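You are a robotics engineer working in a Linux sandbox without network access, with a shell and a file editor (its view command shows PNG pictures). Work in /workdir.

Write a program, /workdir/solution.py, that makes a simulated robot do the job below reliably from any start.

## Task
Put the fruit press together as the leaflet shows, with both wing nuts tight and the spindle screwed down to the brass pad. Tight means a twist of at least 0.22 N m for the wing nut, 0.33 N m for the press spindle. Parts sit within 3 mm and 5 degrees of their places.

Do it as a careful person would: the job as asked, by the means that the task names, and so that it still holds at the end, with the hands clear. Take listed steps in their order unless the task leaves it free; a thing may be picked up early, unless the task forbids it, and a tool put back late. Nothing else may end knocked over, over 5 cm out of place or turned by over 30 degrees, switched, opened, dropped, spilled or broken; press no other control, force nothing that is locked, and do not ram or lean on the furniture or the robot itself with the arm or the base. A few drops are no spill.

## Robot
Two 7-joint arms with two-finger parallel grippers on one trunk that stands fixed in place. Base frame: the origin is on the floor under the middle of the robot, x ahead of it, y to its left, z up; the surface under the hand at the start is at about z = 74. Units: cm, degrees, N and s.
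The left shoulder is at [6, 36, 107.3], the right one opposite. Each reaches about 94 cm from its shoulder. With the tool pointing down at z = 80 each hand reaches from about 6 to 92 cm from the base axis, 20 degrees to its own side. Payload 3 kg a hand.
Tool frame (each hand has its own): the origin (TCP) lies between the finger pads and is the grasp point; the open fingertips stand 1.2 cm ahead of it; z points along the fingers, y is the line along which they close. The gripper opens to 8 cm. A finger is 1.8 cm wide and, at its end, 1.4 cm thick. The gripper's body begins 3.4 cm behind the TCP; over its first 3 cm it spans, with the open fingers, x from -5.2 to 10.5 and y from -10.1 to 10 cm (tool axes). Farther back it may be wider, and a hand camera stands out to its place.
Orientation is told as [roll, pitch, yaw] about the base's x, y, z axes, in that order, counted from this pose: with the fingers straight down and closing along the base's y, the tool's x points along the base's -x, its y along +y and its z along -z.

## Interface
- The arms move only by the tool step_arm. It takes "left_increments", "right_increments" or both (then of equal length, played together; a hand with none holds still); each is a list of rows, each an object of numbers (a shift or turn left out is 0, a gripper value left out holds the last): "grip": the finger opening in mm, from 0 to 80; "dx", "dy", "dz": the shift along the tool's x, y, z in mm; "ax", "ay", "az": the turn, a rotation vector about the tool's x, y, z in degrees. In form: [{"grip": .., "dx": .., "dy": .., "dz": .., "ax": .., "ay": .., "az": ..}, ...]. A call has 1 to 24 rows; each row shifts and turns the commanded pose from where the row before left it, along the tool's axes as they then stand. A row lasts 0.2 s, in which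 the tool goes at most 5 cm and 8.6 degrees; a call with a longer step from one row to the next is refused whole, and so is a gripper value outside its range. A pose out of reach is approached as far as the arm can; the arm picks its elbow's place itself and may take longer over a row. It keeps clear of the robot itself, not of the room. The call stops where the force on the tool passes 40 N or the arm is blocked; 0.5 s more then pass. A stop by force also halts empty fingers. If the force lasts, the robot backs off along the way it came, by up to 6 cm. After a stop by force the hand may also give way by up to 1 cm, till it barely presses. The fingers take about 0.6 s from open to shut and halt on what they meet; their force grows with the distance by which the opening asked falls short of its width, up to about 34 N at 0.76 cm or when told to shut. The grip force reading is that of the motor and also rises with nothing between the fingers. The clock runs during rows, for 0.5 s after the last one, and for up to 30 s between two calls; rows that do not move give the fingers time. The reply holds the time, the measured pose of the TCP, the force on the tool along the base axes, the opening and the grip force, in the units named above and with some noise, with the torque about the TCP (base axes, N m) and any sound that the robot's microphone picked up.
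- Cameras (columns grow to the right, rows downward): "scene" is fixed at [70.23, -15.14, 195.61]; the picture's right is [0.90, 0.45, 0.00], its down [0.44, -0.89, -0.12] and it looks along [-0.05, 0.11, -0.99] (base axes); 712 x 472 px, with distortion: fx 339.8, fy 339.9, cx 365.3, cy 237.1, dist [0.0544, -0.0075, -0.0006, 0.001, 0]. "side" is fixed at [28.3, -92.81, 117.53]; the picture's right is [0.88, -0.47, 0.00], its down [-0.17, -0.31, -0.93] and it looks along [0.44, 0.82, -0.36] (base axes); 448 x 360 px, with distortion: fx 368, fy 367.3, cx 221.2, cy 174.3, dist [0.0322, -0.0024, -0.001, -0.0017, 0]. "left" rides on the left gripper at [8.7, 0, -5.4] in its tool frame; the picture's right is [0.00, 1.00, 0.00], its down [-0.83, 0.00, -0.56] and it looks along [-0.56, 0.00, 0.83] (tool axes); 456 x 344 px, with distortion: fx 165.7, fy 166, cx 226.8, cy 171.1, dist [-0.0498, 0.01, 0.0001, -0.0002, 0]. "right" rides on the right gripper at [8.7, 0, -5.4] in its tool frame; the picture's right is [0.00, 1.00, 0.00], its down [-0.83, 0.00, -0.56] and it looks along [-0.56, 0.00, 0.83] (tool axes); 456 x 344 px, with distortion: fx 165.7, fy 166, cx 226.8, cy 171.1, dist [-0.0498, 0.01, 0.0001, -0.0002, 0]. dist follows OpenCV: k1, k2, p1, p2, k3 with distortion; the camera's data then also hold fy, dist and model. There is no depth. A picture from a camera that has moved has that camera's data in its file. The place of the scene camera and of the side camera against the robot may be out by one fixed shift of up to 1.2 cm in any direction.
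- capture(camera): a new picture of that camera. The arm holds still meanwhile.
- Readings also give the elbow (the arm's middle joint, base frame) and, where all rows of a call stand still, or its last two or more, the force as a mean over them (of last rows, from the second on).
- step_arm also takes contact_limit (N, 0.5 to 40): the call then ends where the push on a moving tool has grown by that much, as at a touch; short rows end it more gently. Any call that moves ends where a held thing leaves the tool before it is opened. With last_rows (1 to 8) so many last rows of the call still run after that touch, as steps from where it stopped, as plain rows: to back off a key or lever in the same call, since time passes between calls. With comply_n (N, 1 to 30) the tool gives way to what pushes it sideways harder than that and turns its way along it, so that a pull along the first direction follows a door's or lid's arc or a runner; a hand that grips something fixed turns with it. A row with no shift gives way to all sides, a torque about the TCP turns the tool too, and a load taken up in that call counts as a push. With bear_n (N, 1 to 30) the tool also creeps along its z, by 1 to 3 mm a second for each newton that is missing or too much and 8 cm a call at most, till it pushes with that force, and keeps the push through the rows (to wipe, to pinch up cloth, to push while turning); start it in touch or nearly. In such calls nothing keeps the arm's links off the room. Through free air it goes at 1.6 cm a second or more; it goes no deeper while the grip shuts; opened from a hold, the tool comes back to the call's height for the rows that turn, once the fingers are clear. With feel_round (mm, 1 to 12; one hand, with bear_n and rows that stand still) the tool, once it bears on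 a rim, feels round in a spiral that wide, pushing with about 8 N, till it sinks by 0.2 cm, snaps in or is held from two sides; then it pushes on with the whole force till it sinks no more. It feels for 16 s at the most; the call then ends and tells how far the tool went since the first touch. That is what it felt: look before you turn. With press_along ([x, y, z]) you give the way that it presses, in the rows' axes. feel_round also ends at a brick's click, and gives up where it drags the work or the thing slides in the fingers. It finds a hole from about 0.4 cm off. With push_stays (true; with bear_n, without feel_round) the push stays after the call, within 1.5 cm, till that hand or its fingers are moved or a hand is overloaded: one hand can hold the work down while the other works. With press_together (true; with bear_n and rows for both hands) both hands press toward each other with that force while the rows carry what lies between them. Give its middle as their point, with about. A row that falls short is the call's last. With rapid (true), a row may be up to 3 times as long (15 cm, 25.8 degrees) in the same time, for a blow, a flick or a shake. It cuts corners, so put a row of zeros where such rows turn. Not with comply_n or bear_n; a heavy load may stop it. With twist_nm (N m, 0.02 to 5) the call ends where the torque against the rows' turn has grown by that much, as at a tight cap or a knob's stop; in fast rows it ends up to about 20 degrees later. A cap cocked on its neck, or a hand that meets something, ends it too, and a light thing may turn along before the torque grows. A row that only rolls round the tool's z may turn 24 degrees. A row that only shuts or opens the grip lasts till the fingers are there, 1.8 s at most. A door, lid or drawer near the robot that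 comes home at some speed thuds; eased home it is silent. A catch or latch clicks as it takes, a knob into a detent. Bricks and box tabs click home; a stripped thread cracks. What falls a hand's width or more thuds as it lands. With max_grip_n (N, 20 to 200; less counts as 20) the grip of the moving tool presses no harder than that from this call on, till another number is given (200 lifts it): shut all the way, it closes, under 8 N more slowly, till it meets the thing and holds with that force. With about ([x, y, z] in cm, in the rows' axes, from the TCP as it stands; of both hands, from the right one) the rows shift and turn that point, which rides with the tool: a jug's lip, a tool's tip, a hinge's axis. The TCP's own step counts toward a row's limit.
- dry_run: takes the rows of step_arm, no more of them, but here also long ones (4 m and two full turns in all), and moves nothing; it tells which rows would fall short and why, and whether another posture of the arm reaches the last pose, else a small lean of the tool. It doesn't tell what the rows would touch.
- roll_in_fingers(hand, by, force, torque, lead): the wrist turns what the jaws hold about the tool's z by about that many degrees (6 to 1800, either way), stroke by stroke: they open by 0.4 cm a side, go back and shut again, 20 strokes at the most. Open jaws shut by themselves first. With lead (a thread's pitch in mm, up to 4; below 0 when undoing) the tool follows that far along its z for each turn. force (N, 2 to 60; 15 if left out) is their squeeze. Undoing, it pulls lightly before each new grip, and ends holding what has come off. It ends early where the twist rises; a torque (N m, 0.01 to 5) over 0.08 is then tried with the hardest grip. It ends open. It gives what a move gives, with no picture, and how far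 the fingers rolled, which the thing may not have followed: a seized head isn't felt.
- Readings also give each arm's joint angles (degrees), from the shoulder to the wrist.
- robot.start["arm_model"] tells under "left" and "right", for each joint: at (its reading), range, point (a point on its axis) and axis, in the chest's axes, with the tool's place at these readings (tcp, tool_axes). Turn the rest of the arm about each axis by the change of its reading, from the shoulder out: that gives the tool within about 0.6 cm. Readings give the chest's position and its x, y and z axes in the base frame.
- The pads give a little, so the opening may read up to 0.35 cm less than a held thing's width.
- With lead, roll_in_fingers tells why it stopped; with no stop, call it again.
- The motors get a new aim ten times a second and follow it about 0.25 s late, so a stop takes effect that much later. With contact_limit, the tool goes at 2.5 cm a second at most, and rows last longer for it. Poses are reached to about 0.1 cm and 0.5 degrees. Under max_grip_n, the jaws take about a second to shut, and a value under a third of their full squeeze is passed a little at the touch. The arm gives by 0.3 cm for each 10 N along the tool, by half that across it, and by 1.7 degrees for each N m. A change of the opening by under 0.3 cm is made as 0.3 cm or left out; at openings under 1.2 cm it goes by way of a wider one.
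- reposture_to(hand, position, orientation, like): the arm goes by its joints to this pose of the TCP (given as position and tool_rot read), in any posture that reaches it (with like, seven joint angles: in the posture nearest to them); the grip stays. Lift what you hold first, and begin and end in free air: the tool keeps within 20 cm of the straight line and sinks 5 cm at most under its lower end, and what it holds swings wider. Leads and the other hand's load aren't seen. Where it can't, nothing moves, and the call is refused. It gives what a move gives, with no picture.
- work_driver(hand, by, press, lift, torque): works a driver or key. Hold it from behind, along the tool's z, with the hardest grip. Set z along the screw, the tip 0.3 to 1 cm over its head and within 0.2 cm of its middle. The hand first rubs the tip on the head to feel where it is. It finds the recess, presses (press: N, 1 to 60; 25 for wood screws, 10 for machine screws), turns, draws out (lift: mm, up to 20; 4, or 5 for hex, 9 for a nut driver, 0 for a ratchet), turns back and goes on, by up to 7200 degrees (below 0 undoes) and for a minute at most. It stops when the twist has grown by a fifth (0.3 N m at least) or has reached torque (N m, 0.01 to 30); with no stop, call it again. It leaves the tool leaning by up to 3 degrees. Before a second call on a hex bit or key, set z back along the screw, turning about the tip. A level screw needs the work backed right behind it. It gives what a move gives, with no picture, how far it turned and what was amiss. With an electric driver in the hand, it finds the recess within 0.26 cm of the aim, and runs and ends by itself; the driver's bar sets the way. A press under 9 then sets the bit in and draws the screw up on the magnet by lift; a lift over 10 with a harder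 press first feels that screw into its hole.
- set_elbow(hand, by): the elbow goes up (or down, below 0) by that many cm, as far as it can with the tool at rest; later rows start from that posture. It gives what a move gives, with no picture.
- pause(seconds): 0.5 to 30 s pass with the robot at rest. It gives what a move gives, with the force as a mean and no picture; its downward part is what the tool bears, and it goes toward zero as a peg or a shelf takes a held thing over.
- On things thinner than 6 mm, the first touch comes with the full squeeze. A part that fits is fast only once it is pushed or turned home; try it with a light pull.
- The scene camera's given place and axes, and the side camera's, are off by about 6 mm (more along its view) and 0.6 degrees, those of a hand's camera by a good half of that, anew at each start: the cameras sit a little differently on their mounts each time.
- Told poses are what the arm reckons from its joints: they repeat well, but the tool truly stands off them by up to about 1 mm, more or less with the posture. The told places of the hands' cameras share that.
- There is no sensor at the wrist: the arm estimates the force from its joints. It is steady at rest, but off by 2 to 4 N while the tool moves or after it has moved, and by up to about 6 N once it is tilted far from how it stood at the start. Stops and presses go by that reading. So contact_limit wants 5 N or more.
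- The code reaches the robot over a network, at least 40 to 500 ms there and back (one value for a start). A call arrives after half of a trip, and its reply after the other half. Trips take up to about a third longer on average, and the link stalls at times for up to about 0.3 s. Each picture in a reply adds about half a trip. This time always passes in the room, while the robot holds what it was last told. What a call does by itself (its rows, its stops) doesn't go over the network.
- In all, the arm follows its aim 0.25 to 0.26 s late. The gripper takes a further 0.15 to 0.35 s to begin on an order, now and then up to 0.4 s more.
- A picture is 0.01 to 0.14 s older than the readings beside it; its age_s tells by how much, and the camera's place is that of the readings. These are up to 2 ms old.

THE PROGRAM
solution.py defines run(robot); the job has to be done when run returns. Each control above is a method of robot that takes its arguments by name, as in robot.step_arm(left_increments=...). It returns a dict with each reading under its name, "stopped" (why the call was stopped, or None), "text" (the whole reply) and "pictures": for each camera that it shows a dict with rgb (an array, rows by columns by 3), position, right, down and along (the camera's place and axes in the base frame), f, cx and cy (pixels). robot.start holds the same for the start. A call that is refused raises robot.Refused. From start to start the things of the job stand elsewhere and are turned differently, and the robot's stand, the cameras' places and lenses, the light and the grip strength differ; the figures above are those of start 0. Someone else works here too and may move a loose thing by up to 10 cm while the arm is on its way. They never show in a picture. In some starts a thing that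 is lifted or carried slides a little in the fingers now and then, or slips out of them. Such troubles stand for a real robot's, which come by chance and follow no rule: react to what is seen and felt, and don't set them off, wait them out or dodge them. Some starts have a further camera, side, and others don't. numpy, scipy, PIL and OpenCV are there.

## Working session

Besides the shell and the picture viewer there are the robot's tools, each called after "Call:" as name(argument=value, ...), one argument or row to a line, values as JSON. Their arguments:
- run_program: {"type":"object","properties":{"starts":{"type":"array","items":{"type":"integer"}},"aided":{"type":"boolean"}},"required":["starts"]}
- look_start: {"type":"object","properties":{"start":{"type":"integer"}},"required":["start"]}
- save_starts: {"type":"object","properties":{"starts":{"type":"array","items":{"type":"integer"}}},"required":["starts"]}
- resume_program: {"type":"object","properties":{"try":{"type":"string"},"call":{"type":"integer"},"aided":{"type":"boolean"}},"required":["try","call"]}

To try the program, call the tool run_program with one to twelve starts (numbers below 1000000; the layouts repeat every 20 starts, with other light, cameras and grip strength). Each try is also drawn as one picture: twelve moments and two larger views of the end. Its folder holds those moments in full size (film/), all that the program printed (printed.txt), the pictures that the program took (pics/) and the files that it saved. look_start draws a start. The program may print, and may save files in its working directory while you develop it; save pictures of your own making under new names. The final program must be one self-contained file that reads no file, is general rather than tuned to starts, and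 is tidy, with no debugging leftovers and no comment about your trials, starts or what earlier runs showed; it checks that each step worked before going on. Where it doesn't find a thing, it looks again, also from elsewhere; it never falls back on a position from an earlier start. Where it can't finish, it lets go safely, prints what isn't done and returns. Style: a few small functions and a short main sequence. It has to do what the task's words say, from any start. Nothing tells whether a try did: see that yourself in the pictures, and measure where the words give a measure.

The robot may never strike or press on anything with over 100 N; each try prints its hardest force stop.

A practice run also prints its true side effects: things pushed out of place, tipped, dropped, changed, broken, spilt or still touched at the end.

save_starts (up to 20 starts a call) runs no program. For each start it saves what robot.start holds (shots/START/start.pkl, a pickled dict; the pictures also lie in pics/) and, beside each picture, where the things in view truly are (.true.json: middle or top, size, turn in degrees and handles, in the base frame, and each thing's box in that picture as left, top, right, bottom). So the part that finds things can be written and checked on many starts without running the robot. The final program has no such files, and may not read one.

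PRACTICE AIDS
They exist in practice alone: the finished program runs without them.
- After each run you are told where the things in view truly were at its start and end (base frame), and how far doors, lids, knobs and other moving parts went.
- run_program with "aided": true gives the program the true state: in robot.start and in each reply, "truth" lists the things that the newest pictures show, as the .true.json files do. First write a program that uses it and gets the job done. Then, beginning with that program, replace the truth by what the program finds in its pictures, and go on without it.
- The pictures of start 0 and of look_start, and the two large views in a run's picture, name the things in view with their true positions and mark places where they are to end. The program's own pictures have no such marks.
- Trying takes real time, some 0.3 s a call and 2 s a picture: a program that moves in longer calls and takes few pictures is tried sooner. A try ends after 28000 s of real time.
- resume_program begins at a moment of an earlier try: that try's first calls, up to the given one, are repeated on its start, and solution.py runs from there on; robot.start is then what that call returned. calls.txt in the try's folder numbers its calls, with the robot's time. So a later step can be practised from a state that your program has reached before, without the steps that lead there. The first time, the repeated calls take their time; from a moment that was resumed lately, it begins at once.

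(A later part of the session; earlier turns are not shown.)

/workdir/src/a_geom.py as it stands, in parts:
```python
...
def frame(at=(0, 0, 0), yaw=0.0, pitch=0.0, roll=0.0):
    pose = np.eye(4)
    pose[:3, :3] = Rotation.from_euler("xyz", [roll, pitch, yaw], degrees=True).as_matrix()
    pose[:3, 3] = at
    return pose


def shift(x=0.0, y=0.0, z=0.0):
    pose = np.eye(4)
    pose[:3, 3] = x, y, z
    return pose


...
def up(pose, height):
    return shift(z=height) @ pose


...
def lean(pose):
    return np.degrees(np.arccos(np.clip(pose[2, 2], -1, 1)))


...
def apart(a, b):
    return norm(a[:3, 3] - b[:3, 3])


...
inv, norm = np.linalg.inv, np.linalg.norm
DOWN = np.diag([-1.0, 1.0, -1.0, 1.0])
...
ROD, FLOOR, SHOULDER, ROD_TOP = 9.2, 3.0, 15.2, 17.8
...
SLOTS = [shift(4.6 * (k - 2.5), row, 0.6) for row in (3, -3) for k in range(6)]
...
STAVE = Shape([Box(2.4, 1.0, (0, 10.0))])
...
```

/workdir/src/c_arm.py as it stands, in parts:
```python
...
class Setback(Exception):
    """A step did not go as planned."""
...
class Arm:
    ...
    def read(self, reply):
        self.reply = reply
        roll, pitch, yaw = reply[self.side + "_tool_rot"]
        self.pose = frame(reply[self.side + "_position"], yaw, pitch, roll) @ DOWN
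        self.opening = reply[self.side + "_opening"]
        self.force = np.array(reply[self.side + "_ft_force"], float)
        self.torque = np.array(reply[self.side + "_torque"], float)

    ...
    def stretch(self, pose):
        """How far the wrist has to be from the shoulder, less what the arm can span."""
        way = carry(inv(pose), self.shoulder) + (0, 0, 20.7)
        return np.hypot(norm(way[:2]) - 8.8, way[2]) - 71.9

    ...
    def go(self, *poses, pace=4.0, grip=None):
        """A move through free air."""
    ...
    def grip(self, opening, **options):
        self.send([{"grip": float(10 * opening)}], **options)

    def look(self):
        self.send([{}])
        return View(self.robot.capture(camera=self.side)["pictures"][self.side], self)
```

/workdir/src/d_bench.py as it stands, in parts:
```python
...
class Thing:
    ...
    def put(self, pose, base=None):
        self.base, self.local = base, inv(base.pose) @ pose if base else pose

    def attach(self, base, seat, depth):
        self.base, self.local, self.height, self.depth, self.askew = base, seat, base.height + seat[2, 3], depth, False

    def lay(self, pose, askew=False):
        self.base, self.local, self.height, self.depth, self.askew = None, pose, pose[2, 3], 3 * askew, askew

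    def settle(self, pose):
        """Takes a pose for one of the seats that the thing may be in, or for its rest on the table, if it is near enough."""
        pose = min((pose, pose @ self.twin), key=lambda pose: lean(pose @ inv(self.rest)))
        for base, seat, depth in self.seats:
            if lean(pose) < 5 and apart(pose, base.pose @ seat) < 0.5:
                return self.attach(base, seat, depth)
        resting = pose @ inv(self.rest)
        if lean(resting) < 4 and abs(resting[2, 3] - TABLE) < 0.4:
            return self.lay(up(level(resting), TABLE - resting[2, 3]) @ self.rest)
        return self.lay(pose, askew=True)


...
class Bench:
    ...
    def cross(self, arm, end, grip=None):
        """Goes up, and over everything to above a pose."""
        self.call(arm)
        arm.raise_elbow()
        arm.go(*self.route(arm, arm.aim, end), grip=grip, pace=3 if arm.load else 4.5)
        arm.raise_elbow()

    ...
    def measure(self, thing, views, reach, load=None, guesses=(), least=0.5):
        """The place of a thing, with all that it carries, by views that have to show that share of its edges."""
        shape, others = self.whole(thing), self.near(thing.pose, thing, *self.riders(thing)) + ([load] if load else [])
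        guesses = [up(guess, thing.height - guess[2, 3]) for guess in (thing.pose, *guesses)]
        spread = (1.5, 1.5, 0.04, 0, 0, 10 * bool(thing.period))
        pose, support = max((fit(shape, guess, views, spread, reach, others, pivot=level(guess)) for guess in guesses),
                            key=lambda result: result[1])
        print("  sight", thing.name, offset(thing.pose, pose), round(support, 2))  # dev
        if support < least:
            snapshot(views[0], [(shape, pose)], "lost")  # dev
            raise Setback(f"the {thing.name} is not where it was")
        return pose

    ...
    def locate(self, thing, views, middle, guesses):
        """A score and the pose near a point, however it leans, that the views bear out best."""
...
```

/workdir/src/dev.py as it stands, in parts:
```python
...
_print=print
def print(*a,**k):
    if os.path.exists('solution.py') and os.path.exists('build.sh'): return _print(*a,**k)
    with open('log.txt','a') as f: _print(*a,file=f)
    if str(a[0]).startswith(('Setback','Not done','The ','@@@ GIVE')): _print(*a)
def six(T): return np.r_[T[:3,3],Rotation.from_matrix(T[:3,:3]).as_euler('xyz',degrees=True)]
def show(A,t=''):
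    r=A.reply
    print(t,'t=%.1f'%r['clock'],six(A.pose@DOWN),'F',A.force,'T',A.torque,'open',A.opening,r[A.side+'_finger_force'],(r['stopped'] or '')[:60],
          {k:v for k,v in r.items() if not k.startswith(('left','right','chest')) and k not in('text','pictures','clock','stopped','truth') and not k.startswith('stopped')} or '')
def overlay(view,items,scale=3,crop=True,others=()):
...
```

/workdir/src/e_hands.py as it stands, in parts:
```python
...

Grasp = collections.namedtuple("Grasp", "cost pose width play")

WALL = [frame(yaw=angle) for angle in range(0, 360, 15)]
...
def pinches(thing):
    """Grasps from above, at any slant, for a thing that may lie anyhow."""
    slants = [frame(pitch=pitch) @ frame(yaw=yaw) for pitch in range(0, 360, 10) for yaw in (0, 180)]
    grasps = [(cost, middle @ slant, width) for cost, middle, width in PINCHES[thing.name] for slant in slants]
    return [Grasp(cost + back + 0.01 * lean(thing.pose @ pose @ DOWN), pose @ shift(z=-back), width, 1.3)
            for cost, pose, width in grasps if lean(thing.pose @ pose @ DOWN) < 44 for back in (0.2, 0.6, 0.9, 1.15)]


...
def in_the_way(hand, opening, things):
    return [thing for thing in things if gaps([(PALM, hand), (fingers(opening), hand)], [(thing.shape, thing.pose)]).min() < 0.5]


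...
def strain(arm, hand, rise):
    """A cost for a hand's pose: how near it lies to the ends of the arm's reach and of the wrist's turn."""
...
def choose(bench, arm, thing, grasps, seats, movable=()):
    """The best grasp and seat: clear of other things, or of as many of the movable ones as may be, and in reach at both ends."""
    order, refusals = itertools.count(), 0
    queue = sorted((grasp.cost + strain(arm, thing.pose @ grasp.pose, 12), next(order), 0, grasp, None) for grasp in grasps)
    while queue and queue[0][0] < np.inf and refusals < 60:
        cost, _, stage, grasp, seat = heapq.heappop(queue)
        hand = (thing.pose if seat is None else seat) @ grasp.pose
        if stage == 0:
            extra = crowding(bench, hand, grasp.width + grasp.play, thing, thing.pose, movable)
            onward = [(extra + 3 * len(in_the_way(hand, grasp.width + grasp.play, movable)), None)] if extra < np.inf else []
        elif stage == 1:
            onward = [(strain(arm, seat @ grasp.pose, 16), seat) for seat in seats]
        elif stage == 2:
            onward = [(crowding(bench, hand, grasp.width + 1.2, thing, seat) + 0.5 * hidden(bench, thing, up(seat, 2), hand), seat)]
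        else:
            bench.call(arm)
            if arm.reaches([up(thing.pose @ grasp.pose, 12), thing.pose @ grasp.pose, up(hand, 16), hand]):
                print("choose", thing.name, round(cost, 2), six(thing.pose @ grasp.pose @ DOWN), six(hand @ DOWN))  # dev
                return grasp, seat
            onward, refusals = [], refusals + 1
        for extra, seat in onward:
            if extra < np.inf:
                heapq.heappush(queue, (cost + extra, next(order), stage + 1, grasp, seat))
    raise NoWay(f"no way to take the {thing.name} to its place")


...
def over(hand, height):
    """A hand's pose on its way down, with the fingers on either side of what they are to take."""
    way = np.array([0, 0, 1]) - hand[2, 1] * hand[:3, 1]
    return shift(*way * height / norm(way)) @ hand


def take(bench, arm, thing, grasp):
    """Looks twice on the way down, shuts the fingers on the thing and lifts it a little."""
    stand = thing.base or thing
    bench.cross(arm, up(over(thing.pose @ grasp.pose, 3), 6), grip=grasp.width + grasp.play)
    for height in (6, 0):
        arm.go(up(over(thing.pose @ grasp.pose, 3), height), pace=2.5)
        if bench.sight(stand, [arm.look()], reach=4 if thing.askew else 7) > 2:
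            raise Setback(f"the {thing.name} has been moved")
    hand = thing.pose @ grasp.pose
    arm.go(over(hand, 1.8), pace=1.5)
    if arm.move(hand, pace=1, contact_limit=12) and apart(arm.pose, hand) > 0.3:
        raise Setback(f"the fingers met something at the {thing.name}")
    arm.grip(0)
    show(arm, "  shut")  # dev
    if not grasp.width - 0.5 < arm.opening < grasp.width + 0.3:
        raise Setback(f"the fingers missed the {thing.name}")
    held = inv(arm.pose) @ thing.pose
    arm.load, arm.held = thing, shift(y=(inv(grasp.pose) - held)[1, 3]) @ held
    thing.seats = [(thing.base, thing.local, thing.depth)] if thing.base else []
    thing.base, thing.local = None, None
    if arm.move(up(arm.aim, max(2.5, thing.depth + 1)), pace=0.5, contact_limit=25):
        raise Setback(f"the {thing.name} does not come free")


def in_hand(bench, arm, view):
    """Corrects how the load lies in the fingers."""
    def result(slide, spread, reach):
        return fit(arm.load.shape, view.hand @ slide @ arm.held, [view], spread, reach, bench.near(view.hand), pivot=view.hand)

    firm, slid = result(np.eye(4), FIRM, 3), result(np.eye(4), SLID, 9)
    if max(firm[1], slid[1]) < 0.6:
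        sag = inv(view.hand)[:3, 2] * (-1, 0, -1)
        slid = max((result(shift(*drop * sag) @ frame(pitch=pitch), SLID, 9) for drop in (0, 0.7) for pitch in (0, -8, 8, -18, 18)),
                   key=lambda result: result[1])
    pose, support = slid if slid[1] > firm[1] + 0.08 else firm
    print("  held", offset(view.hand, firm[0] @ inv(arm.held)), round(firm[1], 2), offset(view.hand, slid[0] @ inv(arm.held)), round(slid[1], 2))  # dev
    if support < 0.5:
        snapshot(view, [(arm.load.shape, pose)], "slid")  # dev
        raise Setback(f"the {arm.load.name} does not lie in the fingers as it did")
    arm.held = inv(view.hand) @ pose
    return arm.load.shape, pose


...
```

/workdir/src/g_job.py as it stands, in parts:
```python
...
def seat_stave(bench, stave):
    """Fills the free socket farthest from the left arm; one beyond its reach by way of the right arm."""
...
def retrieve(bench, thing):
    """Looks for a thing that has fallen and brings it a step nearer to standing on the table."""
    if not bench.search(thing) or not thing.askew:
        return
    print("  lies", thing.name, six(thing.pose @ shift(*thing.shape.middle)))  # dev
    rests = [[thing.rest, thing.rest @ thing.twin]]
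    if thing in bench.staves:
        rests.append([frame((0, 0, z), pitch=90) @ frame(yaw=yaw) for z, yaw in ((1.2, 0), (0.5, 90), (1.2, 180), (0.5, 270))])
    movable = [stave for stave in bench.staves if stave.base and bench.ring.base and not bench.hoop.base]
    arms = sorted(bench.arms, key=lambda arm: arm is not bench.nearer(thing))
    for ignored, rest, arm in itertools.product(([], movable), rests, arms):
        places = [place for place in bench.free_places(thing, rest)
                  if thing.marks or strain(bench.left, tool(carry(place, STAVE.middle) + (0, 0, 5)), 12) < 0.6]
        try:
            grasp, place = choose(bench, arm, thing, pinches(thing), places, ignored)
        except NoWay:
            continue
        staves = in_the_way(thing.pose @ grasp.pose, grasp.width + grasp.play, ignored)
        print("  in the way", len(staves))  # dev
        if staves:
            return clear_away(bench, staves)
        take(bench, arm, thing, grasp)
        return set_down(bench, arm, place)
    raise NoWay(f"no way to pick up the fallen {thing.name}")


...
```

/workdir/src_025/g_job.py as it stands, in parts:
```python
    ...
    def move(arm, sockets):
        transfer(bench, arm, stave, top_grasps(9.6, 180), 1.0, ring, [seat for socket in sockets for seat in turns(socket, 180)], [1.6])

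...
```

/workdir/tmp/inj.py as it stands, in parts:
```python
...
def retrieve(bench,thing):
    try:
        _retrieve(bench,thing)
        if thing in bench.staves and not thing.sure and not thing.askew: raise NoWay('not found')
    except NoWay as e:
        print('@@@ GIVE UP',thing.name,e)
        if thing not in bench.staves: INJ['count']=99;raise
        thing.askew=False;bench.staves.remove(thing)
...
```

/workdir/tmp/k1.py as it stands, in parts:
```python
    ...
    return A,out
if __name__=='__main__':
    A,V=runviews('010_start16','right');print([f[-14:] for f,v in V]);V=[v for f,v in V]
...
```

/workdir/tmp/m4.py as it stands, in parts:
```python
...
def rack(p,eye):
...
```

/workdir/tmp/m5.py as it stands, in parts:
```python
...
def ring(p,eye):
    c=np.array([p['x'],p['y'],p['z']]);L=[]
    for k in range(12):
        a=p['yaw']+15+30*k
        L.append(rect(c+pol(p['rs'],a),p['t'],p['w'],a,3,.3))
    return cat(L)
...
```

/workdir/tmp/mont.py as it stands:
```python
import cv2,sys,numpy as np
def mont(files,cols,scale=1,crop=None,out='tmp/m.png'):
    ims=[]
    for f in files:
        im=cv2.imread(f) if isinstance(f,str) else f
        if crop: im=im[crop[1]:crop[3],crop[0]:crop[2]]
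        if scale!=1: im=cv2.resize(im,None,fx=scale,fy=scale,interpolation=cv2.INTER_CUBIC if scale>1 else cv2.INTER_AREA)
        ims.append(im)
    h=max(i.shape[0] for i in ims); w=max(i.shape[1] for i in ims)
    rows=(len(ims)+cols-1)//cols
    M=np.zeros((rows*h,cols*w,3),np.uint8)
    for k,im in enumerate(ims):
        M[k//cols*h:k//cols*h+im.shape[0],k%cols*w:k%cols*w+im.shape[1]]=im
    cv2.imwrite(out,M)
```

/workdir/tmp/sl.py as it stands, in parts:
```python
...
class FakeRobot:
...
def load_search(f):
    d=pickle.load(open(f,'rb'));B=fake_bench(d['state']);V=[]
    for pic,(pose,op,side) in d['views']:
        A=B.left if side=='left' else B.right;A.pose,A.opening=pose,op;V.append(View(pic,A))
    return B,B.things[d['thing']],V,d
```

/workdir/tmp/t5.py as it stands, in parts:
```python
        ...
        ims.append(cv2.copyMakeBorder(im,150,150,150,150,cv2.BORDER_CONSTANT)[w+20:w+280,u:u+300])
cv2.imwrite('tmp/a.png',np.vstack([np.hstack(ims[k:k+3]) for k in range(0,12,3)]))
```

```bash
cd /workdir; cat tmp/sl.py tmp/t2.py tmp/t3.py tmp/t6.py tmp/inj.py tmp/cfg.py tmp/when.py; ls runs | tail -30; ls runs/028_start4 | grep -v jpg | head -50
```

```text
import sys,pickle,glob; sys.path.insert(0,'/workdir/tmp')
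exec(''.join(open(f).read() for f in sorted(glob.glob('/workdir/src/[a-g]_*.py')))+open('/workdir/src/dev.py').read())
from mont import mont
__all__=[k for k in globals() if not k.startswith("__")]+["FA","survey_views","runviews","state","FakeRobot","fake_bench","load_search","geo"]
class FA:
    def __init__(s,pose,op): s.pose,s.opening,s.skew,s.side=pose,op,np.eye(4),""
def survey_views(f):
    o,s=pickle.load(open(f,'rb')); return [View(p,FA(pose,op)) for _,pose,op,p in o],View(s)
import geo
def runviews(run,side,op=8.0,skew=None):
    A=FA(np.eye(4),op);out=[]
    if skew is not None: A.skew=np.array(skew)
    for f in sorted(glob.glob(f'runs/{run}/pics/*{side}.png'),key=lambda f:int(f.split('/')[-1].split('_')[0])):
        c=geo.loadpic(f);v=View(c);A.pose=v.told@inv(MOUNT);w=View(c,A);w.file=f;out.append(w)
    return out
def state(f):
    d={};exec(open(f).read(),d);return d['STATE']
class FakeRobot:
    class Refused(Exception): pass
    def __init__(s,start=2):
        s.start=pickle.load(open(f'/workdir/shots/{start}/start.pkl','rb'))
    def dry_run(s,**k): return {}
def fake_bench(S,start=2):
    B=Bench(FakeRobot(start));restore(B,S)
    if B.top is None:
        B.top=cv2.convexHull(np.vstack([carry(t.pose,t.shape.skin)[:,:2] for t in B.things[:9]]).astype(np.float32))
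    for a in B.arms:a.busy=False
    return B
def load_search(f):
    d=pickle.load(open(f,'rb'));B=fake_bench(d['state']);V=[]
    for pic,(pose,op,side) in d['views']:
        A=B.left if side=='left' else B.right;A.pose,A.opening=pose,op;V.append(View(pic,A))
    return B,B.things[d['thing']],V,d
from sl import *
import time
B0=fake_bench(state('runs/025_start2/state_00892.txt'))
fs=sorted(glob.glob('runs/025_start2/state_*.txt'));print([f[-9:-4] for f in fs])
B=fake_bench(state(fs[10]));B.top=B0.top
print('in ring',sum(s.base is B.ring for s in B.staves))
st=[s for s in B.staves if s.base is B.rack][0]
class Done(Exception):pass
def take(b,a,t,g): print('take',a.side,g.width,g.cost);raise Done
def clear_away(b,s): print('clear',len(s));raise Done
import sl;sl.take=take;sl.clear_away=clear_away
import warnings;warnings.simplefilter("ignore");Bench.call=lambda s,a:None
Bench.search=lambda s,t:True
rng=np.random.default_rng(1)
P=B.pan.pose[:3,3]
cases={'table':frame(P+(0,17,.5),30)@frame(roll=90)@shift(z=-5),
 'table2':frame(P+(2,17,1.2),100)@frame(pitch=90)@shift(z=-5),
 'bore':frame(P+(0,0,4.6),20,0,79)@shift(z=-5),
 'bore2':frame(P+(0,0,4.6),110,0,79)@shift(z=-5),
 'rim':frame(P+(0,9.8,5.2),0,0,96)@shift(z=-5),
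 'outer':frame(P+(0,14,3.4),0,0,120)@shift(z=-5)}
for n,p in cases.items():
    st.lay(p,True);t=time.time();print('==',n,gaps([(STAVE,p)],B.near(p,st)).min().round(2))
    try: retrieve(B,st)
    except (Done,NoWay) as e: print(repr(e))
    print('%.1f s'%(time.time()-t))
from sl import *
import sl,warnings;warnings.simplefilter("ignore");Bench.call=lambda s,a:None
fs=sorted(glob.glob('runs/028_start3/state_*.txt'))
B=fake_bench(state(fs[-1]))
st=[s for s in B.staves if s.base is None][0];st.attach(B.ring,min(SOCKETS,key=lambda s:apart(B.ring.pose@s,shift(68.9,-1,77))),1.6)
for so in vacant(B,B.ring,SOCKETS):
    p=B.ring.pose@so;print(p[:2,3],round(apart(p,shift(*B.left.shoulder)),1))
    if p[0,3]>77:
      for A in B.arms:
        r=[]
        for g in top_grasps(9.6,1,180):
            h=p@g.pose;r.append((round(float(A.stretch(h)),1),round(float(A.stretch(up(h,16))),1),round(float(A.twist(h))),round(float(crowding(B,h,2.2,st,p)),1)))
        print('   ',A.side,[x for x in r if abs(x[2])<155])
from sl import *
import sl,warnings,time;warnings.simplefilter("ignore")
verbose='-v' in sys.argv
if not verbose: sl.print=lambda *a,**k:None
for f in [g for a in sys.argv[1:] if a!='-v' for g in sorted(glob.glob(a))]:
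    B,T,V,d=load_search(f)
    if len(V)<6 and not verbose: continue
    t0=time.time();sc,p=B.locate(T,V,d['at'],[]);m=carry(p,T.shape.middle)
    c=[t for t in d['truth'] or [] if T.name in t['name']]
    if not c: _print(f[5:],round(sc,2),six(p@shift(*T.shape.middle)));continue
    t=min(c,key=lambda t:norm(t['centre']-m));z=carry(p,T.shape.skin)[:,2]
    _print(f[5:],round(sc,2),'err',m-t['centre'],'zspan',np.array([z.min(),z.max()])-t['foot_top_z'],'tilt',t['tilt'],round(lean(p)),'yaw',round(wrap(heading(p)-t['yaw'],180)),'%.0fs'%(time.time()-t0))

# ---- drop injection (development only)
INJ=dict(t=None,n=0,rng=None,done=set(),count=0)
_take,_send,_retrieve,_steps=take,Arm.send,retrieve,steps
def take(bench,arm,thing,grasp):
    askew=thing.askew;_take(bench,arm,thing,grasp)
    if INJ['rng'] is None: INJ['rng']=np.random.default_rng(int(abs(bench.pan.pose[0,3])*1e4)+SEED)
    INJ['t']=None
    if not askew and id(thing) not in INJ['done']:
        INJ['done'].add(id(thing))
        if INJ['rng'].random()<CHANCE.get(thing.name,0): INJ['t']=arm.reply['clock']+INJ['rng'].uniform(*WHEN)
def send(self,rows,**o):
    if self.load and INJ['t'] is not None and not o:
        k=max(0,int((INJ['t']-self.reply['clock']-.5)/.2))
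        if k<len(rows):
            rows=[dict(r) for r in rows[:k+4]];rows[k]['grip']=self.opening*10+7;INJ['t']=None;INJ['count']+=1
            print('@@@ INJECT',self.load.name,'at',six(self.aim)[:3]);_send(self,rows);_send(self,[{},{}]);return _send(self,[{'grip':0.0}])
    return _send(self,rows,**o)
Arm.send=send
def retrieve(bench,thing):
    try:
        _retrieve(bench,thing)
        if thing in bench.staves and not thing.sure and not thing.askew: raise NoWay('not found')
    except NoWay as e:
        print('@@@ GIVE UP',thing.name,e)
        if thing not in bench.staves: INJ['count']=99;raise
        thing.askew=False;bench.staves.remove(thing)
def steps(bench):
    if max(a.reply['clock'] for a in bench.arms)>LIMIT or INJ['count']>=99: return
    for s in _steps(bench):
        if s[0]==UNTIL: return
        yield s

SEED,CHANCE,WHEN,LIMIT,UNTIL=0,dict(stave=0.8,ring=0.0),(1.0,9.0),620,'the hoop'
import sys,re,glob
run=sys.argv[1]
calls=open(f'runs/{run}/calls.txt').read().split('\n')
names=re.findall(r'##### (\w+)\n=== state at ([\d.]+)',open(f'runs/{run}/printed.txt').read())
for n,t in names:
    c=[l.split()[0] for l in calls if re.search(r'(?<![\d.])'+re.escape(t)+r'(?![\d])',l)]
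    print(n,'state_%05.0f'%(float(t)*10),c)
017_start16
018_start16
019_start16
020_start16
021_start16
022_start16
023_start16
024_start0
024_start1
024_start2
024_start3
025_start0
025_start1
025_start2
025_start3
026_start3
027_start1
027_start21
027_start24
027_start25
027_start27
027_start28
027_start30
027_start31
028_start0
028_start3
028_start4
028_start5
029_start5
030_start5
calls.txt
film
film.png
pics
printed.txt
search_00.pkl
search_01.pkl
search_02.pkl
search_03.pkl
search_04.pkl
search_05.pkl
search_06.pkl
search_07.pkl
search_08.pkl
search_09.pkl
solution.py
state_00014.txt
state_00421.txt
state_00677.txt
state_00953.txt
state_01647.txt
state_02048.txt
state_02358.txt
state_02781.txt
state_03348.txt
state_03696.txt
state_04157.txt
state_04549.txt
state_05117.txt
state_05506.txt
state_05961.txt
```

```bash
cd /workdir; cat > tmp/t7.py <<'E'
from sl import *
import sl,warnings,time;warnings.simplefilter("ignore");Bench.call=lambda s,a:None
class Done(Exception):pass
def take(b,a,t,g): print('take',a.side,g.width,round(g.cost,2),g[4:]);raise Done
def clear_away(b,s): print('clear',len(s));raise Done
sl.take=take;sl.clear_away=clear_away
for f in sys.argv[1:]:
    B,T,V,d=load_search(f)
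    sl.print=lambda *a,**k:None
    sc,p=B.locate(T,V,d['at'],[]);T.settle(p);sl.print=_print
    print(f,round(sc,2),six(inv(B.pan.pose)@p@shift(*T.shape.middle)),'pan',six(B.pan.pose),'in ring',sum(s.base is B.ring for s in B.staves))
    cv2.imwrite('tmp/a.png',overlay(V[-2],[(T.shape,p)],scale=2,crop=False))
    Bench.search=lambda s,t:True
    t=time.time()
    try: retrieve(B,T)
    except (Done,NoWay) as e: print(repr(e))
    print('%.1f s'%(time.time()-t))
E
python3 tmp/t7.py runs/028_start0/search_03.pkl runs/028_start4/search_09.pkl; python3 tmp/t2.py
```

```text
runs/028_start0/search_03.pkl 0.84 [22.75 14.49  3.1  90.01  1.83 66.01] pan [74.08  1.34 73.94  0.    0.   86.96] in ring 1
  lies stave [ 60.82  24.83  77.05 -89.99   1.83 152.97]
choose stave 3.82 [58.97 21.28 78.18 -1.85 -9.99 63.29] [ 78.    43.46  75.63   0.   -10.   -60.  ]
  in the way 0
take left 2.4 1.48 ()
Done()
5.0 s
runs/028_start4/search_09.pkl 1.16 [  1.07   0.91   4.59 -76.76  -0.89 -94.09] pan [63.05  1.79 74.06  0.    0.   85.81] in ring 5
  lies stave [ 62.22   2.92  78.65 -76.76  -0.89  -8.28]
NoWay('no way to pick up the fallen stave')
10.7 s
['00013', '00394', '00639', '00892', '01446', '01846', '02162', '02460', '02777', '03099', '03402', '03695', '04000', '04317', '04617', '04922', '05361', '05732', '06263', '06603', '06987', '08631', '10467']
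in ring 6
== table 1.5
  lies stave [52.12 16.24 74.58 90.    0.   30.  ]
choose stave 2.05 [ 51.92  16.58  75.66  -0.   -20.   -60.  ] [ 58.54  27.06  79.39   0.    70.   -60.  ]
  in the way 0
take left 2.4 1.5000000000000002
Done()
0.7 s
== table2 0.27
  lies stave [  54.12   16.24   75.28 -100.     90.      0.  ]
choose stave 1.36 [ 53.82  17.92  75.84   0.   -20.   -80.  ] [ 58.28  27.51  80.71   0.    70.   -60.  ]
  in the way 0
take left 1.0 0.7999999999999995
Done()
0.9 s
== bore 0.06
  lies stave [52.12 -0.76 78.68 79.    0.   20.  ]
choose stave 16.21 [ 52.63  -2.18  79.16   0.    -9.   110.  ] [ 35.91  12.16  80.57   0.    70.   120.  ]
  in the way 5
clear 5
Done()
10.6 s
== bore2 -0.02
  lies stave [ 52.12  -0.76  78.68  79.     0.   110.  ]
NoWay('no way to pick up the fallen stave')
19.5 s
== rim -0.67
  lies stave [52.12  9.04 79.28 96.    0.    0.  ]
choose stave 1.19 [ 52.12  12.93  79.84  -0.   -34.   -90.  ] [ 60.08  21.87  82.93   0.    50.   -60.  ]
  in the way 0
take left 2.4 1.0699999999999998
Done()
0.7 s
== outer -0.26
  lies stave [ 52.12  13.24  77.48 120.     0.     0.  ]
choose stave 0.95 [ 52.12  16.6   79.57  -0.   -20.   -90.  ] [ 52.06  23.89  82.95   0.    40.   -60.  ]
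  in the way 0
take left 2.4 0.9299999999999999
Done()
0.5 s
```

View /workdir/tmp/a.png

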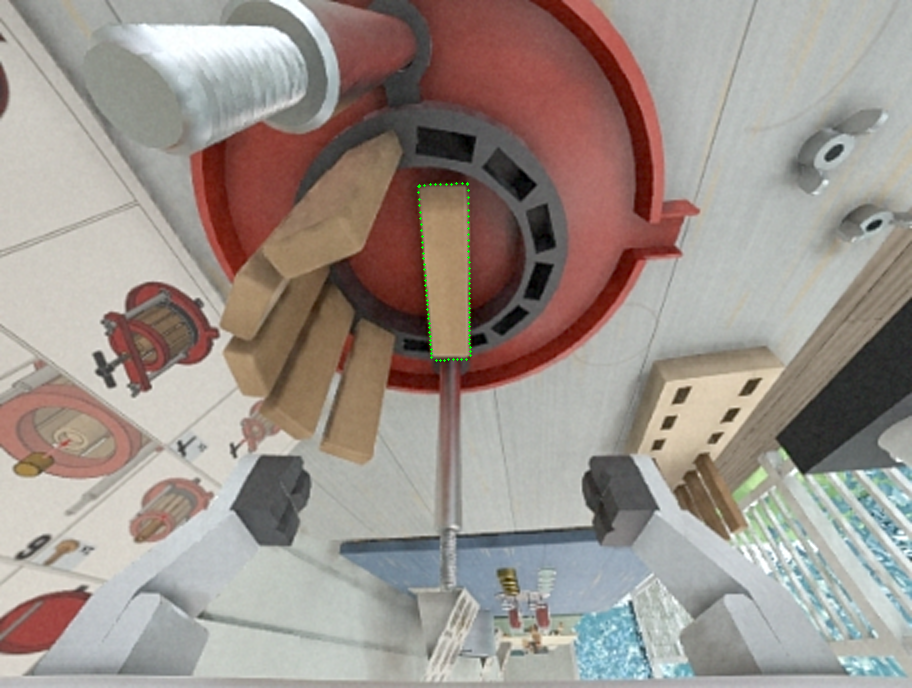

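```bash
cd /workdir; python3 - <<'E'
import re
p='src/e_hands.py';s=open(p).read()
s=s.replace('''Grasp = collections.namedtuple("Grasp", "cost pose width play")
''','''class Grasp(collections.namedtuple("Grasp", "cost pose width play askance", defaults=[0])):
    """A hand's pose on a thing. Fingers that come askance swivel the thing as they shut."""

    def on(self, pose):
        return pose @ self.pose @ frame(yaw=self.askance) if self.askance else pose @ self.pose

''')
s=s.replace('''    return [Grasp(cost + back + 0.01 * lean(thing.pose @ pose @ DOWN), pose @ shift(z=-back), width, 1.3)
            for cost, pose, width in grasps if lean(thing.pose @ pose @ DOWN) < 44 for back in (0.2, 0.6, 0.9, 1.15)]
''','''    askances = (0, 16, -16, 29, -29) if thing.shape is STAVE else (0,)
    return [Grasp(cost + back + 0.01 * lean(thing.pose @ pose @ DOWN) + 0.15 * abs(askance), pose @ shift(z=-back), width,
                  1.3 + 0.04 * abs(askance), askance)
            for cost, pose, width in grasps if lean(thing.pose @ pose @ DOWN) < 44 for back in (0.2, 0.6, 0.9, 1.15) for askance in askances]
''')
s=s.replace('''strain(arm, thing.pose @ grasp.pose, 12), next(order), 0''','''strain(arm, grasp.on(thing.pose), 12), next(order), 0''')
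s=s.replace('''        hand = (thing.pose if seat is None else seat) @ grasp.pose
''','''        hand = grasp.on(thing.pose) if seat is None else seat @ grasp.pose
''')
s=s.replace('''[up(thing.pose @ grasp.pose, 12), thing.pose @ grasp.pose, up(hand, 16), hand]''','''[up(grasp.on(thing.pose), 12), grasp.on(thing.pose), up(hand, 16), hand]''')
old=s[s.index('def take('):s.index('def in_hand(')]
new='''def take(bench, arm, thing, grasp):
    """Looks twice on the way down, shuts the fingers on the thing and lifts it a little."""
    def sight(height, mark):
        arm.go(up(over(grasp.on(thing.pose), 3), height), pace=2.5)
        if bench.sight(mark, [arm.look()], reach=4 if mark.askew else 7) > 2:
            raise Setback(f"the {mark.name} has been moved")

    bench.cross(arm, up(over(grasp.on(thing.pose), 3), 6), grip=grasp.width + grasp.play)
    sight(6, thing.base or thing)
    thing.loosen()
    sight(0, thing)
    hand = grasp.on(thing.pose)
    arm.go(over(hand, 1.8), pace=1.5)
    if arm.move(hand, pace=1, contact_limit=12) and apart(arm.pose, hand) > 0.3:
        raise Setback(f"the fingers met something at the {thing.name}")
    arm.grip(0)
    show(arm, "  shut")  # dev
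    if not grasp.width - 0.5 < arm.opening < grasp.width + 0.3:
        raise Setback(f"the fingers missed the {thing.name}")
    held = inv(arm.pose) @ hand @ inv(grasp.pose)
    arm.load, arm.held, thing.local = thing, shift(y=(inv(grasp.pose) - held)[1, 3]) @ held, None
    if arm.move(up(arm.aim, max(2.5, thing.depth + 1)), pace=0.5, contact_limit=25):
        raise Setback(f"the {thing.name} does not come free")


'''
s=s.replace(old,new)
open(p,'w').write(s)
p='src/d_bench.py';s=open(p).read()
s=s.replace('''    def settle(self, pose):''','''    def loosen(self):
        """From now on it may or may not be in the seat that it had."""
        self.seats = [(self.base, self.local, self.depth)] if self.base else []
        if self.base:
            self.lay(self.pose, askew=True)

    def settle(self, pose):''')
s=s.replace('''        spread = (1.5, 1.5, 0.04, 0, 0, 10 * bool(thing.period))
''','''        spread = (0.3, 0.3, 0.04, 3, 3, 6) if thing.askew and thing.seats else (1.5, 1.5, 0.04, 0, 0, 10 * bool(thing.period))
''')
open(p,'w').write(s)
p='src/g_job.py';s=open(p).read()
s=s.replace('in_the_way(thing.pose @ grasp.pose,','in_the_way(grasp.on(thing.pose),')
open(p,'w').write(s)
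E
sed -i 's/printed.txt/log.txt/' tmp/when.py
python3 tmp/t7.py runs/028_start4/search_09.pkl; python3 tmp/t2.py | grep -v lies; python3 tmp/t3.py
```

```text
runs/028_start4/search_09.pkl 1.16 [  1.07   0.91   4.59 -76.76  -0.89 -94.09] pan [63.05  1.79 74.06  0.    0.   85.81] in ring 5
  lies stave [ 62.22   2.92  78.65 -76.76  -0.89  -8.28]
choose stave 11.97 [ 62.22   2.94  78.85   0.89  -6.76 -98.39] [ 52.16  43.91  79.07   0.    70.   -30.  ]
  in the way 2
clear 2
Done()
46.4 s
['00013', '00394', '00639', '00892', '01446', '01846', '02162', '02460', '02777', '03099', '03402', '03695', '04000', '04317', '04617', '04922', '05361', '05732', '06263', '06603', '06987', '08631', '10467']
in ring 6
== table 1.5
choose stave 2.05 [ 51.92  16.58  75.66  -0.   -20.   -60.  ] [ 58.54  27.06  79.39   0.    70.   -60.  ]
  in the way 0
take left 2.4 1.5000000000000002
Done()
1.0 s
== table2 0.27
choose stave 1.36 [ 53.82  17.92  75.84   0.   -20.   -80.  ] [ 58.28  27.51  80.71   0.    70.   -60.  ]
  in the way 0
take left 1.0 0.7999999999999995
Done()
1.3 s
== bore 0.06
choose stave 16.21 [ 52.63  -2.18  79.16   0.    -9.   110.  ] [ 35.91  12.16  80.57   0.    70.   120.  ]
  in the way 5
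clear 5
Done()
49.1 s
== bore2 -0.02
choose stave 17.3 [  55.24    0.37   80.48    0.     21.   -160.  ] [ 38.2  -29.12  75.63   0.    10.    60.  ]
  in the way 4
clear 4
Done()
80.1 s
== rim -0.67
choose stave 1.19 [ 52.12  12.93  79.84  -0.   -34.   -90.  ] [ 60.08  21.87  82.93   0.    50.   -60.  ]
  in the way 0
take left 2.4 1.0699999999999998
Done()
0.8 s
== outer -0.26
choose stave 0.95 [ 52.12  16.6   79.57  -0.   -20.   -90.  ] [ 52.06  23.89  82.95   0.    40.   -60.  ]
  in the way 0
take left 2.4 0.9299999999999999
Done()
0.6 s
[73.88  6.01] 80.0
[71.05  4.73] 78.1
[69.24  2.2 ] 77.7
[70.21 -3.72] 81.2
[72.73 -5.53] 84.1
[75.82 -5.84] 86.7
[80.77  1.06] 87.8
    left [(1.8, 3.6, -11, 0.0), (5.1, 6.9, -11, 0.0), (-1.0, 0.5, -11, 0.1), (8.1, 9.8, -11, 0.1)]
    right [(2.7, 4.5, -152, 0.0), (1.4, 2.9, -152, 0.0), (4.5, 6.3, -152, 0.1), (0.5, 1.7, -152, 0.1), (2.7, 4.5, 28, 0.0), (4.5, 6.3, 28, 0.1), (1.4, 2.9, 28, 0.0), (6.3, 7.8, 28, 0.2)]
[79.49  3.89] 85.6
    left [(-0.5, 1.3, 18, 0.2), (4.6, 6.6, 18, 0.0), (-5.0, -3.6, 18, 1.5), (9.1, 11.0, 18, 0.0)]
    right [(2.9, 4.7, -124, 0.2), (4.1, 5.8, -124, 0.0), (2.1, 3.7, -124, 1.5), (5.4, 6.8, -124, 0.0), (2.9, 4.7, 56, 0.5), (2.1, 3.7, 56, inf), (4.1, 5.8, 56, 0.0), (1.7, 2.9, 56, inf)]
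[76.97  5.7 ] 82.8
```

```bash
cd /workdir; cat tmp/l1.py; python3 - <<'E'
import pickle
L=pickle.load(open('/workdir/tmp/layouts.pkl','rb'));print(type(L),len(L));k=list(L)[0] if isinstance(L,dict) else 0;print(k,L[k] if not isinstance(L[k],dict) else {a:str(b)[:80] for a,b in L[k].items()})
E
nproc; free -g | head -2
```

```text
exec(open('tmp/sl.py').read())
lay=pickle.load(open('tmp/layouts.pkl','rb'));ims=[]
for f in list(lay)[:14]:
    V,S=survey_views(f);pan=lay[f][0]
    p,sc=Plan(V+[S],pan[:2,3]+(33,0),(26,48)).best(MARKS['leaflet'],range(-30,31,3));lay[f][9]=p
    g=np.mgrid[:1,-26:26:.2,36:-4:-.2].reshape(3,-1).T;P=carry(p@frame(pitch=28),g)
    uv=S.pixels(P).reshape(260,200,2).astype(np.float32)
    im=cv2.remap(S.rgb.astype(np.uint8),uv[...,0],uv[...,1],cv2.INTER_LINEAR).transpose(1,0,2)[:,::-1,::-1].copy()
    cv2.rectangle(im,(25,15),(235,180),(0,255,0));cv2.putText(im,f.split('start')[1][:2]+' %.2f'%sc,(2,196),0,.5,(0,0,255));ims.append(im)
    print(f,six(p)-np.r_[pan[:3,3],0,0,0])
mont(ims,5,scale=.75,out='tmp/a.png');pickle.dump(lay,open('tmp/layouts.pkl','wb'))
<class 'dict'> 14
runs/008_start0/survey.pkl [array([[ 1.        ,  0.        ,  0.        , 74.        ],
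       [ 0.        ,  1.        ,  0.        ,  1.33333333],
       [ 0.        ,  0.        ,  1.        , 74.        ],
       [ 0.        ,  0.        ,  0.        ,  1.        ]]), array([[-0.64278761, -0.76604444,  0.        , 85.        ],
       [ 0.76604444, -0.64278761,  0.        , 43.33333333],
       [ 0.        ,  0.        ,  1.        , 74.        ],
       [ 0.        ,  0.        ,  0.        ,  1.        ]]), array([[ 2.22044605e-16, -1.00000000e+00,  0.00000000e+00,
         6.06666667e+01],
       [ 1.00000000e+00,  2.22044605e-16,  0.00000000e+00,
         3.20000000e+01],
       [ 0.00000000e+00,  0.00000000e+00,  1.00000000e+00,
         7.40000000e+01],
       [ 0.00000000e+00,  0.00000000e+00,  0.00000000e+00,
         1.00000000e+00]]), array([[  1.        ,   0.        ,   0.        ,  88.33333333],
       [  0.        ,   1.        ,   0.        , -27.        ],
       [  0.        ,   0.        ,   1.        ,  74.        ],
       [  0.        ,   0.        ,   0.        ,   1.        ]]), array([[ 2.22044605e-16, -1.00000000e+00,  0.00000000e+00,
         6.86666667e+01],
       [ 1.00000000e+00,  2.22044605e-16,  0.00000000e+00,
        -2.63333333e+01],
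       [ 0.00000000e+00,  0.00000000e+00,  1.00000000e+00,
         7.40000000e+01],
       [ 0.00000000e+00,  0.00000000e+00,  0.00000000e+00,
         1.00000000e+00]]), array([[  1.        ,   0.        ,   0.        ,  78.33333333],
       [  0.        ,   1.        ,   0.        , -48.66666667],
       [  0.        ,   0.        ,   1.        ,  74.        ],
       [  0.        ,   0.        ,   0.        ,   1.        ]]), array([[  1.        ,   0.        ,   0.        ,  58.33333333],
       [  0.        ,   1.        ,   0.        , -14.33333333],
       [  0.        ,   0.        ,   1.        ,  74.        ],
       [  0.        ,   0.        ,   0.        ,   1.        ]]), array([[-4.53162901e-02, -8.66025404e-01,  4.97942199e-01,
         5.39066667e+01],
       [ 7.84901169e-02, -5.00000000e-01, -8.62461188e-01,
        -3.98208223e+01],
       [ 9.95884399e-01,  0.00000000e+00,  9.06325802e-02,
         7.45900000e+01],
       [ 0.00000000e+00,  0.00000000e+00,  0.00000000e+00,
         1.00000000e+00]]), array([[  1.        ,   0.        ,   0.        ,  60.33333333],
       [  0.        ,   1.        ,   0.        , -40.33333333],
       [  0.        ,   0.        ,   1.        ,  74.        ],
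       [  0.        ,   0.        ,   0.        ,   1.        ]]), array([[ 9.98629535e-01,  5.23359562e-02,  0.00000000e+00,
         8.70000000e+01],
       [-5.23359562e-02,  9.98629535e-01, -0.00000000e+00,
         7.33333333e+00],
       [-0.00000000e+00,  0.00000000e+00,  1.00000000e+00,
         7.40000000e+01],
       [ 0.00000000e+00,  0.00000000e+00,  0.00000000e+00,
         1.00000000e+00]]), array([[ -0.8660254 ,  -0.5       ,   0.        ,  60.        ],
       [  0.5       ,  -0.8660254 ,   0.        , -19.33333333],
       [  0.        ,   0.        ,   1.        ,  74.        ],
       [  0.        ,   0.        ,   0.        ,   1.        ]]), array([[  0.17364818,  -0.98480775,   0.        ,  65.33333333],
       [  0.98480775,   0.17364818,   0.        , -20.        ],
       [  0.        ,   0.        ,   1.        ,  74.        ],
       [  0.        ,   0.        ,   0.        ,   1.        ]]), None, None, None, None, None, None, None, None, None, None, None, None]
2
               total        used        free      shared  buff/cache   available
Mem:               3           0           3           0           0           3
```

```bash
cd /workdir; python3 - <<'E'
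p='src/d_bench.py';s=open(p).read()
s=s.replace('''                return self.attach(base, seat, depth)
        resting =''','''                return self.attach(base, seat, depth)
        self.seats = []
        resting =''')
open(p,'w').write(s)
E
ls shots shots/0 shots/0/pics; python3 - <<'E'
import json,glob
for s in range(20):
    f=glob.glob(f'/workdir/shots/{s}/**/*scene.true.json',recursive=True)
    if not f: print(s,'none');continue
    d=json.load(open(f[0]))
    if s==0: print(str(d)[:900])
E
```

```text
shots:
0
1
10
11
12
13
14
15
16
17
18
19
2
3
4
5
6
7
8
9

shots/0:
pics
start.pkl

shots/0/pics:
000_left.json
000_left.png
000_left.true.json
000_right.json
000_right.png
000_right.true.json
000_scene.json
000_scene.png
000_scene.true.json
000_side.json
000_side.png
000_side.true.json
{'time_s': 0.0, 'things': [{'name': 'press pan', 'centre': [72.9, 1.4, 82.9], 'size': [23.8, 26.1, 17.8], 'yaw': -93.0, 'tilt': 0, 'foot_top_z': [74.0, 91.8], 'box': [357, 204, 429, 273]}, {'name': 'socket ring', 'centre': [85.6, 43.7, 75.0], 'size': [21.2, 14.5, 2.0], 'yaw': 129.0, 'tilt': 0, 'foot_top_z': [74.0, 76.0], 'box': [452, 123, 495, 178]}, {'name': 'oak stave', 'centre': [58.5, 44.2, 79.6], 'size': [2.4, 1.0, 10.0], 'yaw': -92.0, 'tilt': 0, 'foot_top_z': [74.6, 84.6], 'box': [406, 101, 413, 119]}, {'name': 'oak stave', 'centre': [58.3, 39.6, 79.6], 'size': [2.4, 1.0, 10.0], 'yaw': -92.0, 'tilt': 0, 'foot_top_z': [74.6, 84.6], 'box': [399, 112, 407, 129]}, {'name': 'oak stave', 'centre': [58.1, 35.0, 79.6], 'size': [2.4, 1.0, 10.0], 'yaw': -92.0, 'tilt': 0, 'foot_top_z': [74.6, 84.6], 'box': [393, 124, 400, 141]}, {'name': 'oak stave', 'centre': [57.9, 30.4, 79.6], 'size': [2.4
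```

```bash
cd /workdir; cat > tmp/t8.py <<'E'
from sl import *
import sl,warnings,time,json;warnings.simplefilter("ignore");Bench.call=lambda s,a:None;Bench.find=lambda s,t:None
sl.print=lambda *a,**k:None
LOG=[]
def take(b,a,t,g): a.load,a.held=t,inv(g.pose);t.loosen();t.local=None;LOG.append([a.side[0],g])
def insert(b,a,base,seat,e):
    t=a.load;t.attach(base,seat,e[0]);a.load=None;h=t.pose@LOG[-1][1].pose
    LOG[-1]='%s%+d/%.0f'%(LOG[-1][0],round(Rotation.from_matrix((LOG[-1][1].pose@DOWN)[:3,:3]).as_euler('xyz',degrees=True)[1]),a.stretch(up(h,11)))
sl.take,sl.insert=take,insert
def bench(s,dx=0,dyaw=0):
    d=json.load(open(f'shots/{s}/pics/000_scene.true.json'))['things'];B=Bench(FakeRobot(s))
    p=[t for t in d if t['name']=='press pan'][0];y=p['yaw']
    B.pan.put(frame((p['centre'][0]+dx,p['centre'][1],74),y)@shift(y=1.08)@frame(yaw=dyaw))
    st=[t for t in d if 'stave' in t['name']];c=np.mean([t['centre'] for t in st],0)
    B.rack.put(frame((c[0],c[1],74),st[0]['yaw']));B.ring.attach(B.pan,shift(z=FLOOR),14)
    for a,b in zip(B.staves,SLOTS):a.attach(B.rack,b,2.)
    return B,len(st)
if __name__=='__main__':
  for s in map(int,sys.argv[1:]):
    B,n=bench(s);LOG.clear();t=time.time()
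    try:
        for _ in range(14):
            rest=[x for x in sorted(B.staves,key=lambda x:x.pose[1,3]) if x.base is not B.ring]
            if rest: seat_stave(B,rest[0])
    except NoWay as e: LOG.append('NOWAY')
    _print(s,n,six(B.pan.pose)[[0,1,5]],' '.join(map(str,LOG)),'%.0fs'%(time.time()-t))
E
python3 tmp/t8.py $(seq 0 19)
```

```text
0 12 [ 73.98   1.34 -93.  ] l+0/-8 r-15/-2 l+0/-8 NOWAY 0s
1 12 [ 68.07   1.33 -99.  ] l+0/-3 l+0/-3 l+0/-4 l+0/-13 r+15/-4 l+0/-6 l-15/-13 l+15/-3 l+0/-11 l-15/-16 l+0/-13 l-15/-16 l+0/-14 0s
2 12 [ 51.98  -0.72 -91.  ] l+15/-14 l+0/-15 l+28/-10 l+0/-17 l-15/-23 l+15/-14 l+0/-21 l+28/-12 l+0/-24 l-15/-29 l+0/-26 l+15/-27 0s
3 12 [ 74.78  -0.09 -95.  ] l+0/-7 r-15/-2 l+0/-7 NOWAY 0s
4 12 [ 62.88   1.72 -94.  ] l+0/-7 l+15/-6 l+0/-9 l+15/-5 l+15/-6 l-15/-17 l+15/-8 l+0/-15 l-15/-21 l+0/-17 l-15/-21 l+0/-19 0s
5 12 [ 63.28  -5.08 -89.  ] l+0/-3 l+0/-4 l+0/-13 r+28/-5 l+0/-5 l-15/-12 l+0/-8 l+0/-10 l+15/-5 l+0/-13 l-15/-17 l+0/-15 l+15/-16 0s
6 12 [ 66.88  -2.12 -91.  ] l+0/-2 l+0/-2 l+0/-12 r+15/-5 l+0/-4 l-15/-11 l+0/-6 l+0/-9 l+15/-3 l+0/-12 l-15/-16 l+0/-13 l+15/-15 0s
7 12 [56.43  6.21 84.  ] l+0/-15 l+15/-13 l+0/-16 l+28/-9 l+15/-13 l-15/-25 l+28/-11 l+0/-23 l-15/-29 l+0/-25 l-15/-28 l+0/-27 0s
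8 12 [ 61.58  -4.8  -90.  ] l+0/-5 l+0/-5 l+15/-3 l+0/-7 l-15/-13 l+0/-10 l+0/-11 l+15/-7 l+0/-14 l-15/-19 l+0/-16 l+15/-17 0s
9 12 [ 68.98 -10.12 -86.  ] l+0/-7 r+0/-9 l+0/-7 r+0/-7 l+0/-7 r+15/-6 l-15/-2 l+28/-7 l+0/-7 r+0/-6 l-15/-7 l+0/-7 r+15/-3 l+0/-5 l-15/-10 l+0/-7 l+15/-8 0s
10 12 [ 61.38  -5.02 -91.  ] l+0/-5 l+0/-5 l+15/-3 l+0/-7 l-15/-13 l+0/-9 l+0/-11 l+15/-7 l+0/-14 l-15/-19 l+0/-16 l+15/-17 0s
11 12 [58.72 -4.19 95.  ] l+15/-7 l+0/-8 l+15/-5 l+0/-10 l-15/-15 l+15/-7 l+0/-13 l+28/-6 l+0/-16 l-15/-21 l+0/-18 l+15/-19 0s
12 12 [63.52 -5.16 88.  ] l+0/-3 l+0/-3 l+0/-13 r+28/-5 l+0/-5 l-15/-12 l+0/-8 l+0/-10 l+15/-5 l+0/-13 l-15/-17 l+0/-14 l+15/-16 0s
13 12 [ 70.68  -3.54 -87.  ] l+0/-8 r+0/-5 l+0/-8 r-15/-6 l+0/-8 r+15/-2 l-15/-4 l-15/-7 l+0/-3 l-15/-10 l+0/-8 NOWAY 0s
14 12 [ 54.38   6.09 -85.  ] l+15/-16 l+0/-17 l+28/-11 l+15/-14 l-15/-25 l+28/-11 l+0/-23 l+28/-14 l+0/-26 l-15/-31 l+0/-28 l+15/-29 0s
15 12 [ 49.78  -3.56 -88.  ] l+15/-14 l+0/-15 l+28/-10 l+0/-17 l-15/-22 l+15/-14 l+0/-20 l+28/-13 l+0/-23 l-15/-28 l+0/-25 l+15/-26 0s
16 12 [ 55.58   3.34 -93.  ] l+15/-13 l+15/-13 l+28/-9 l+15/-12 l-15/-23 l+28/-8 l+0/-21 l+28/-11 l+0/-24 l-15/-28 l+0/-26 l+0/-26 0s
17 12 [ 64.04  -3.72 -75.  ] l+0/-3 l+0/-14 r+15/-7 l+0/-4 l-15/-10 l+0/-7 l+0/-9 l+0/-10 l+0/-12 l+15/-7 l+0/-14 l-15/-17 l+15/-15 0s
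18 12 [58.06  3.08 -3.  ] l+28/-9 l+0/-12 l-15/-17 l+0/-14 l+0/-16 l+0/-16 l+0/-19 l+15/-13 l+0/-22 l+28/-14 l+15/-22 l-15/-25 0s
19 12 [ 52.37  -2.95 -82.  ] l+0/-13 l+28/-9 l+0/-14 l-15/-20 l+0/-16 l+0/-18 l+15/-13 l+0/-21 l+28/-12 l+0/-24 l-15/-27 l+15/-24 0s
```

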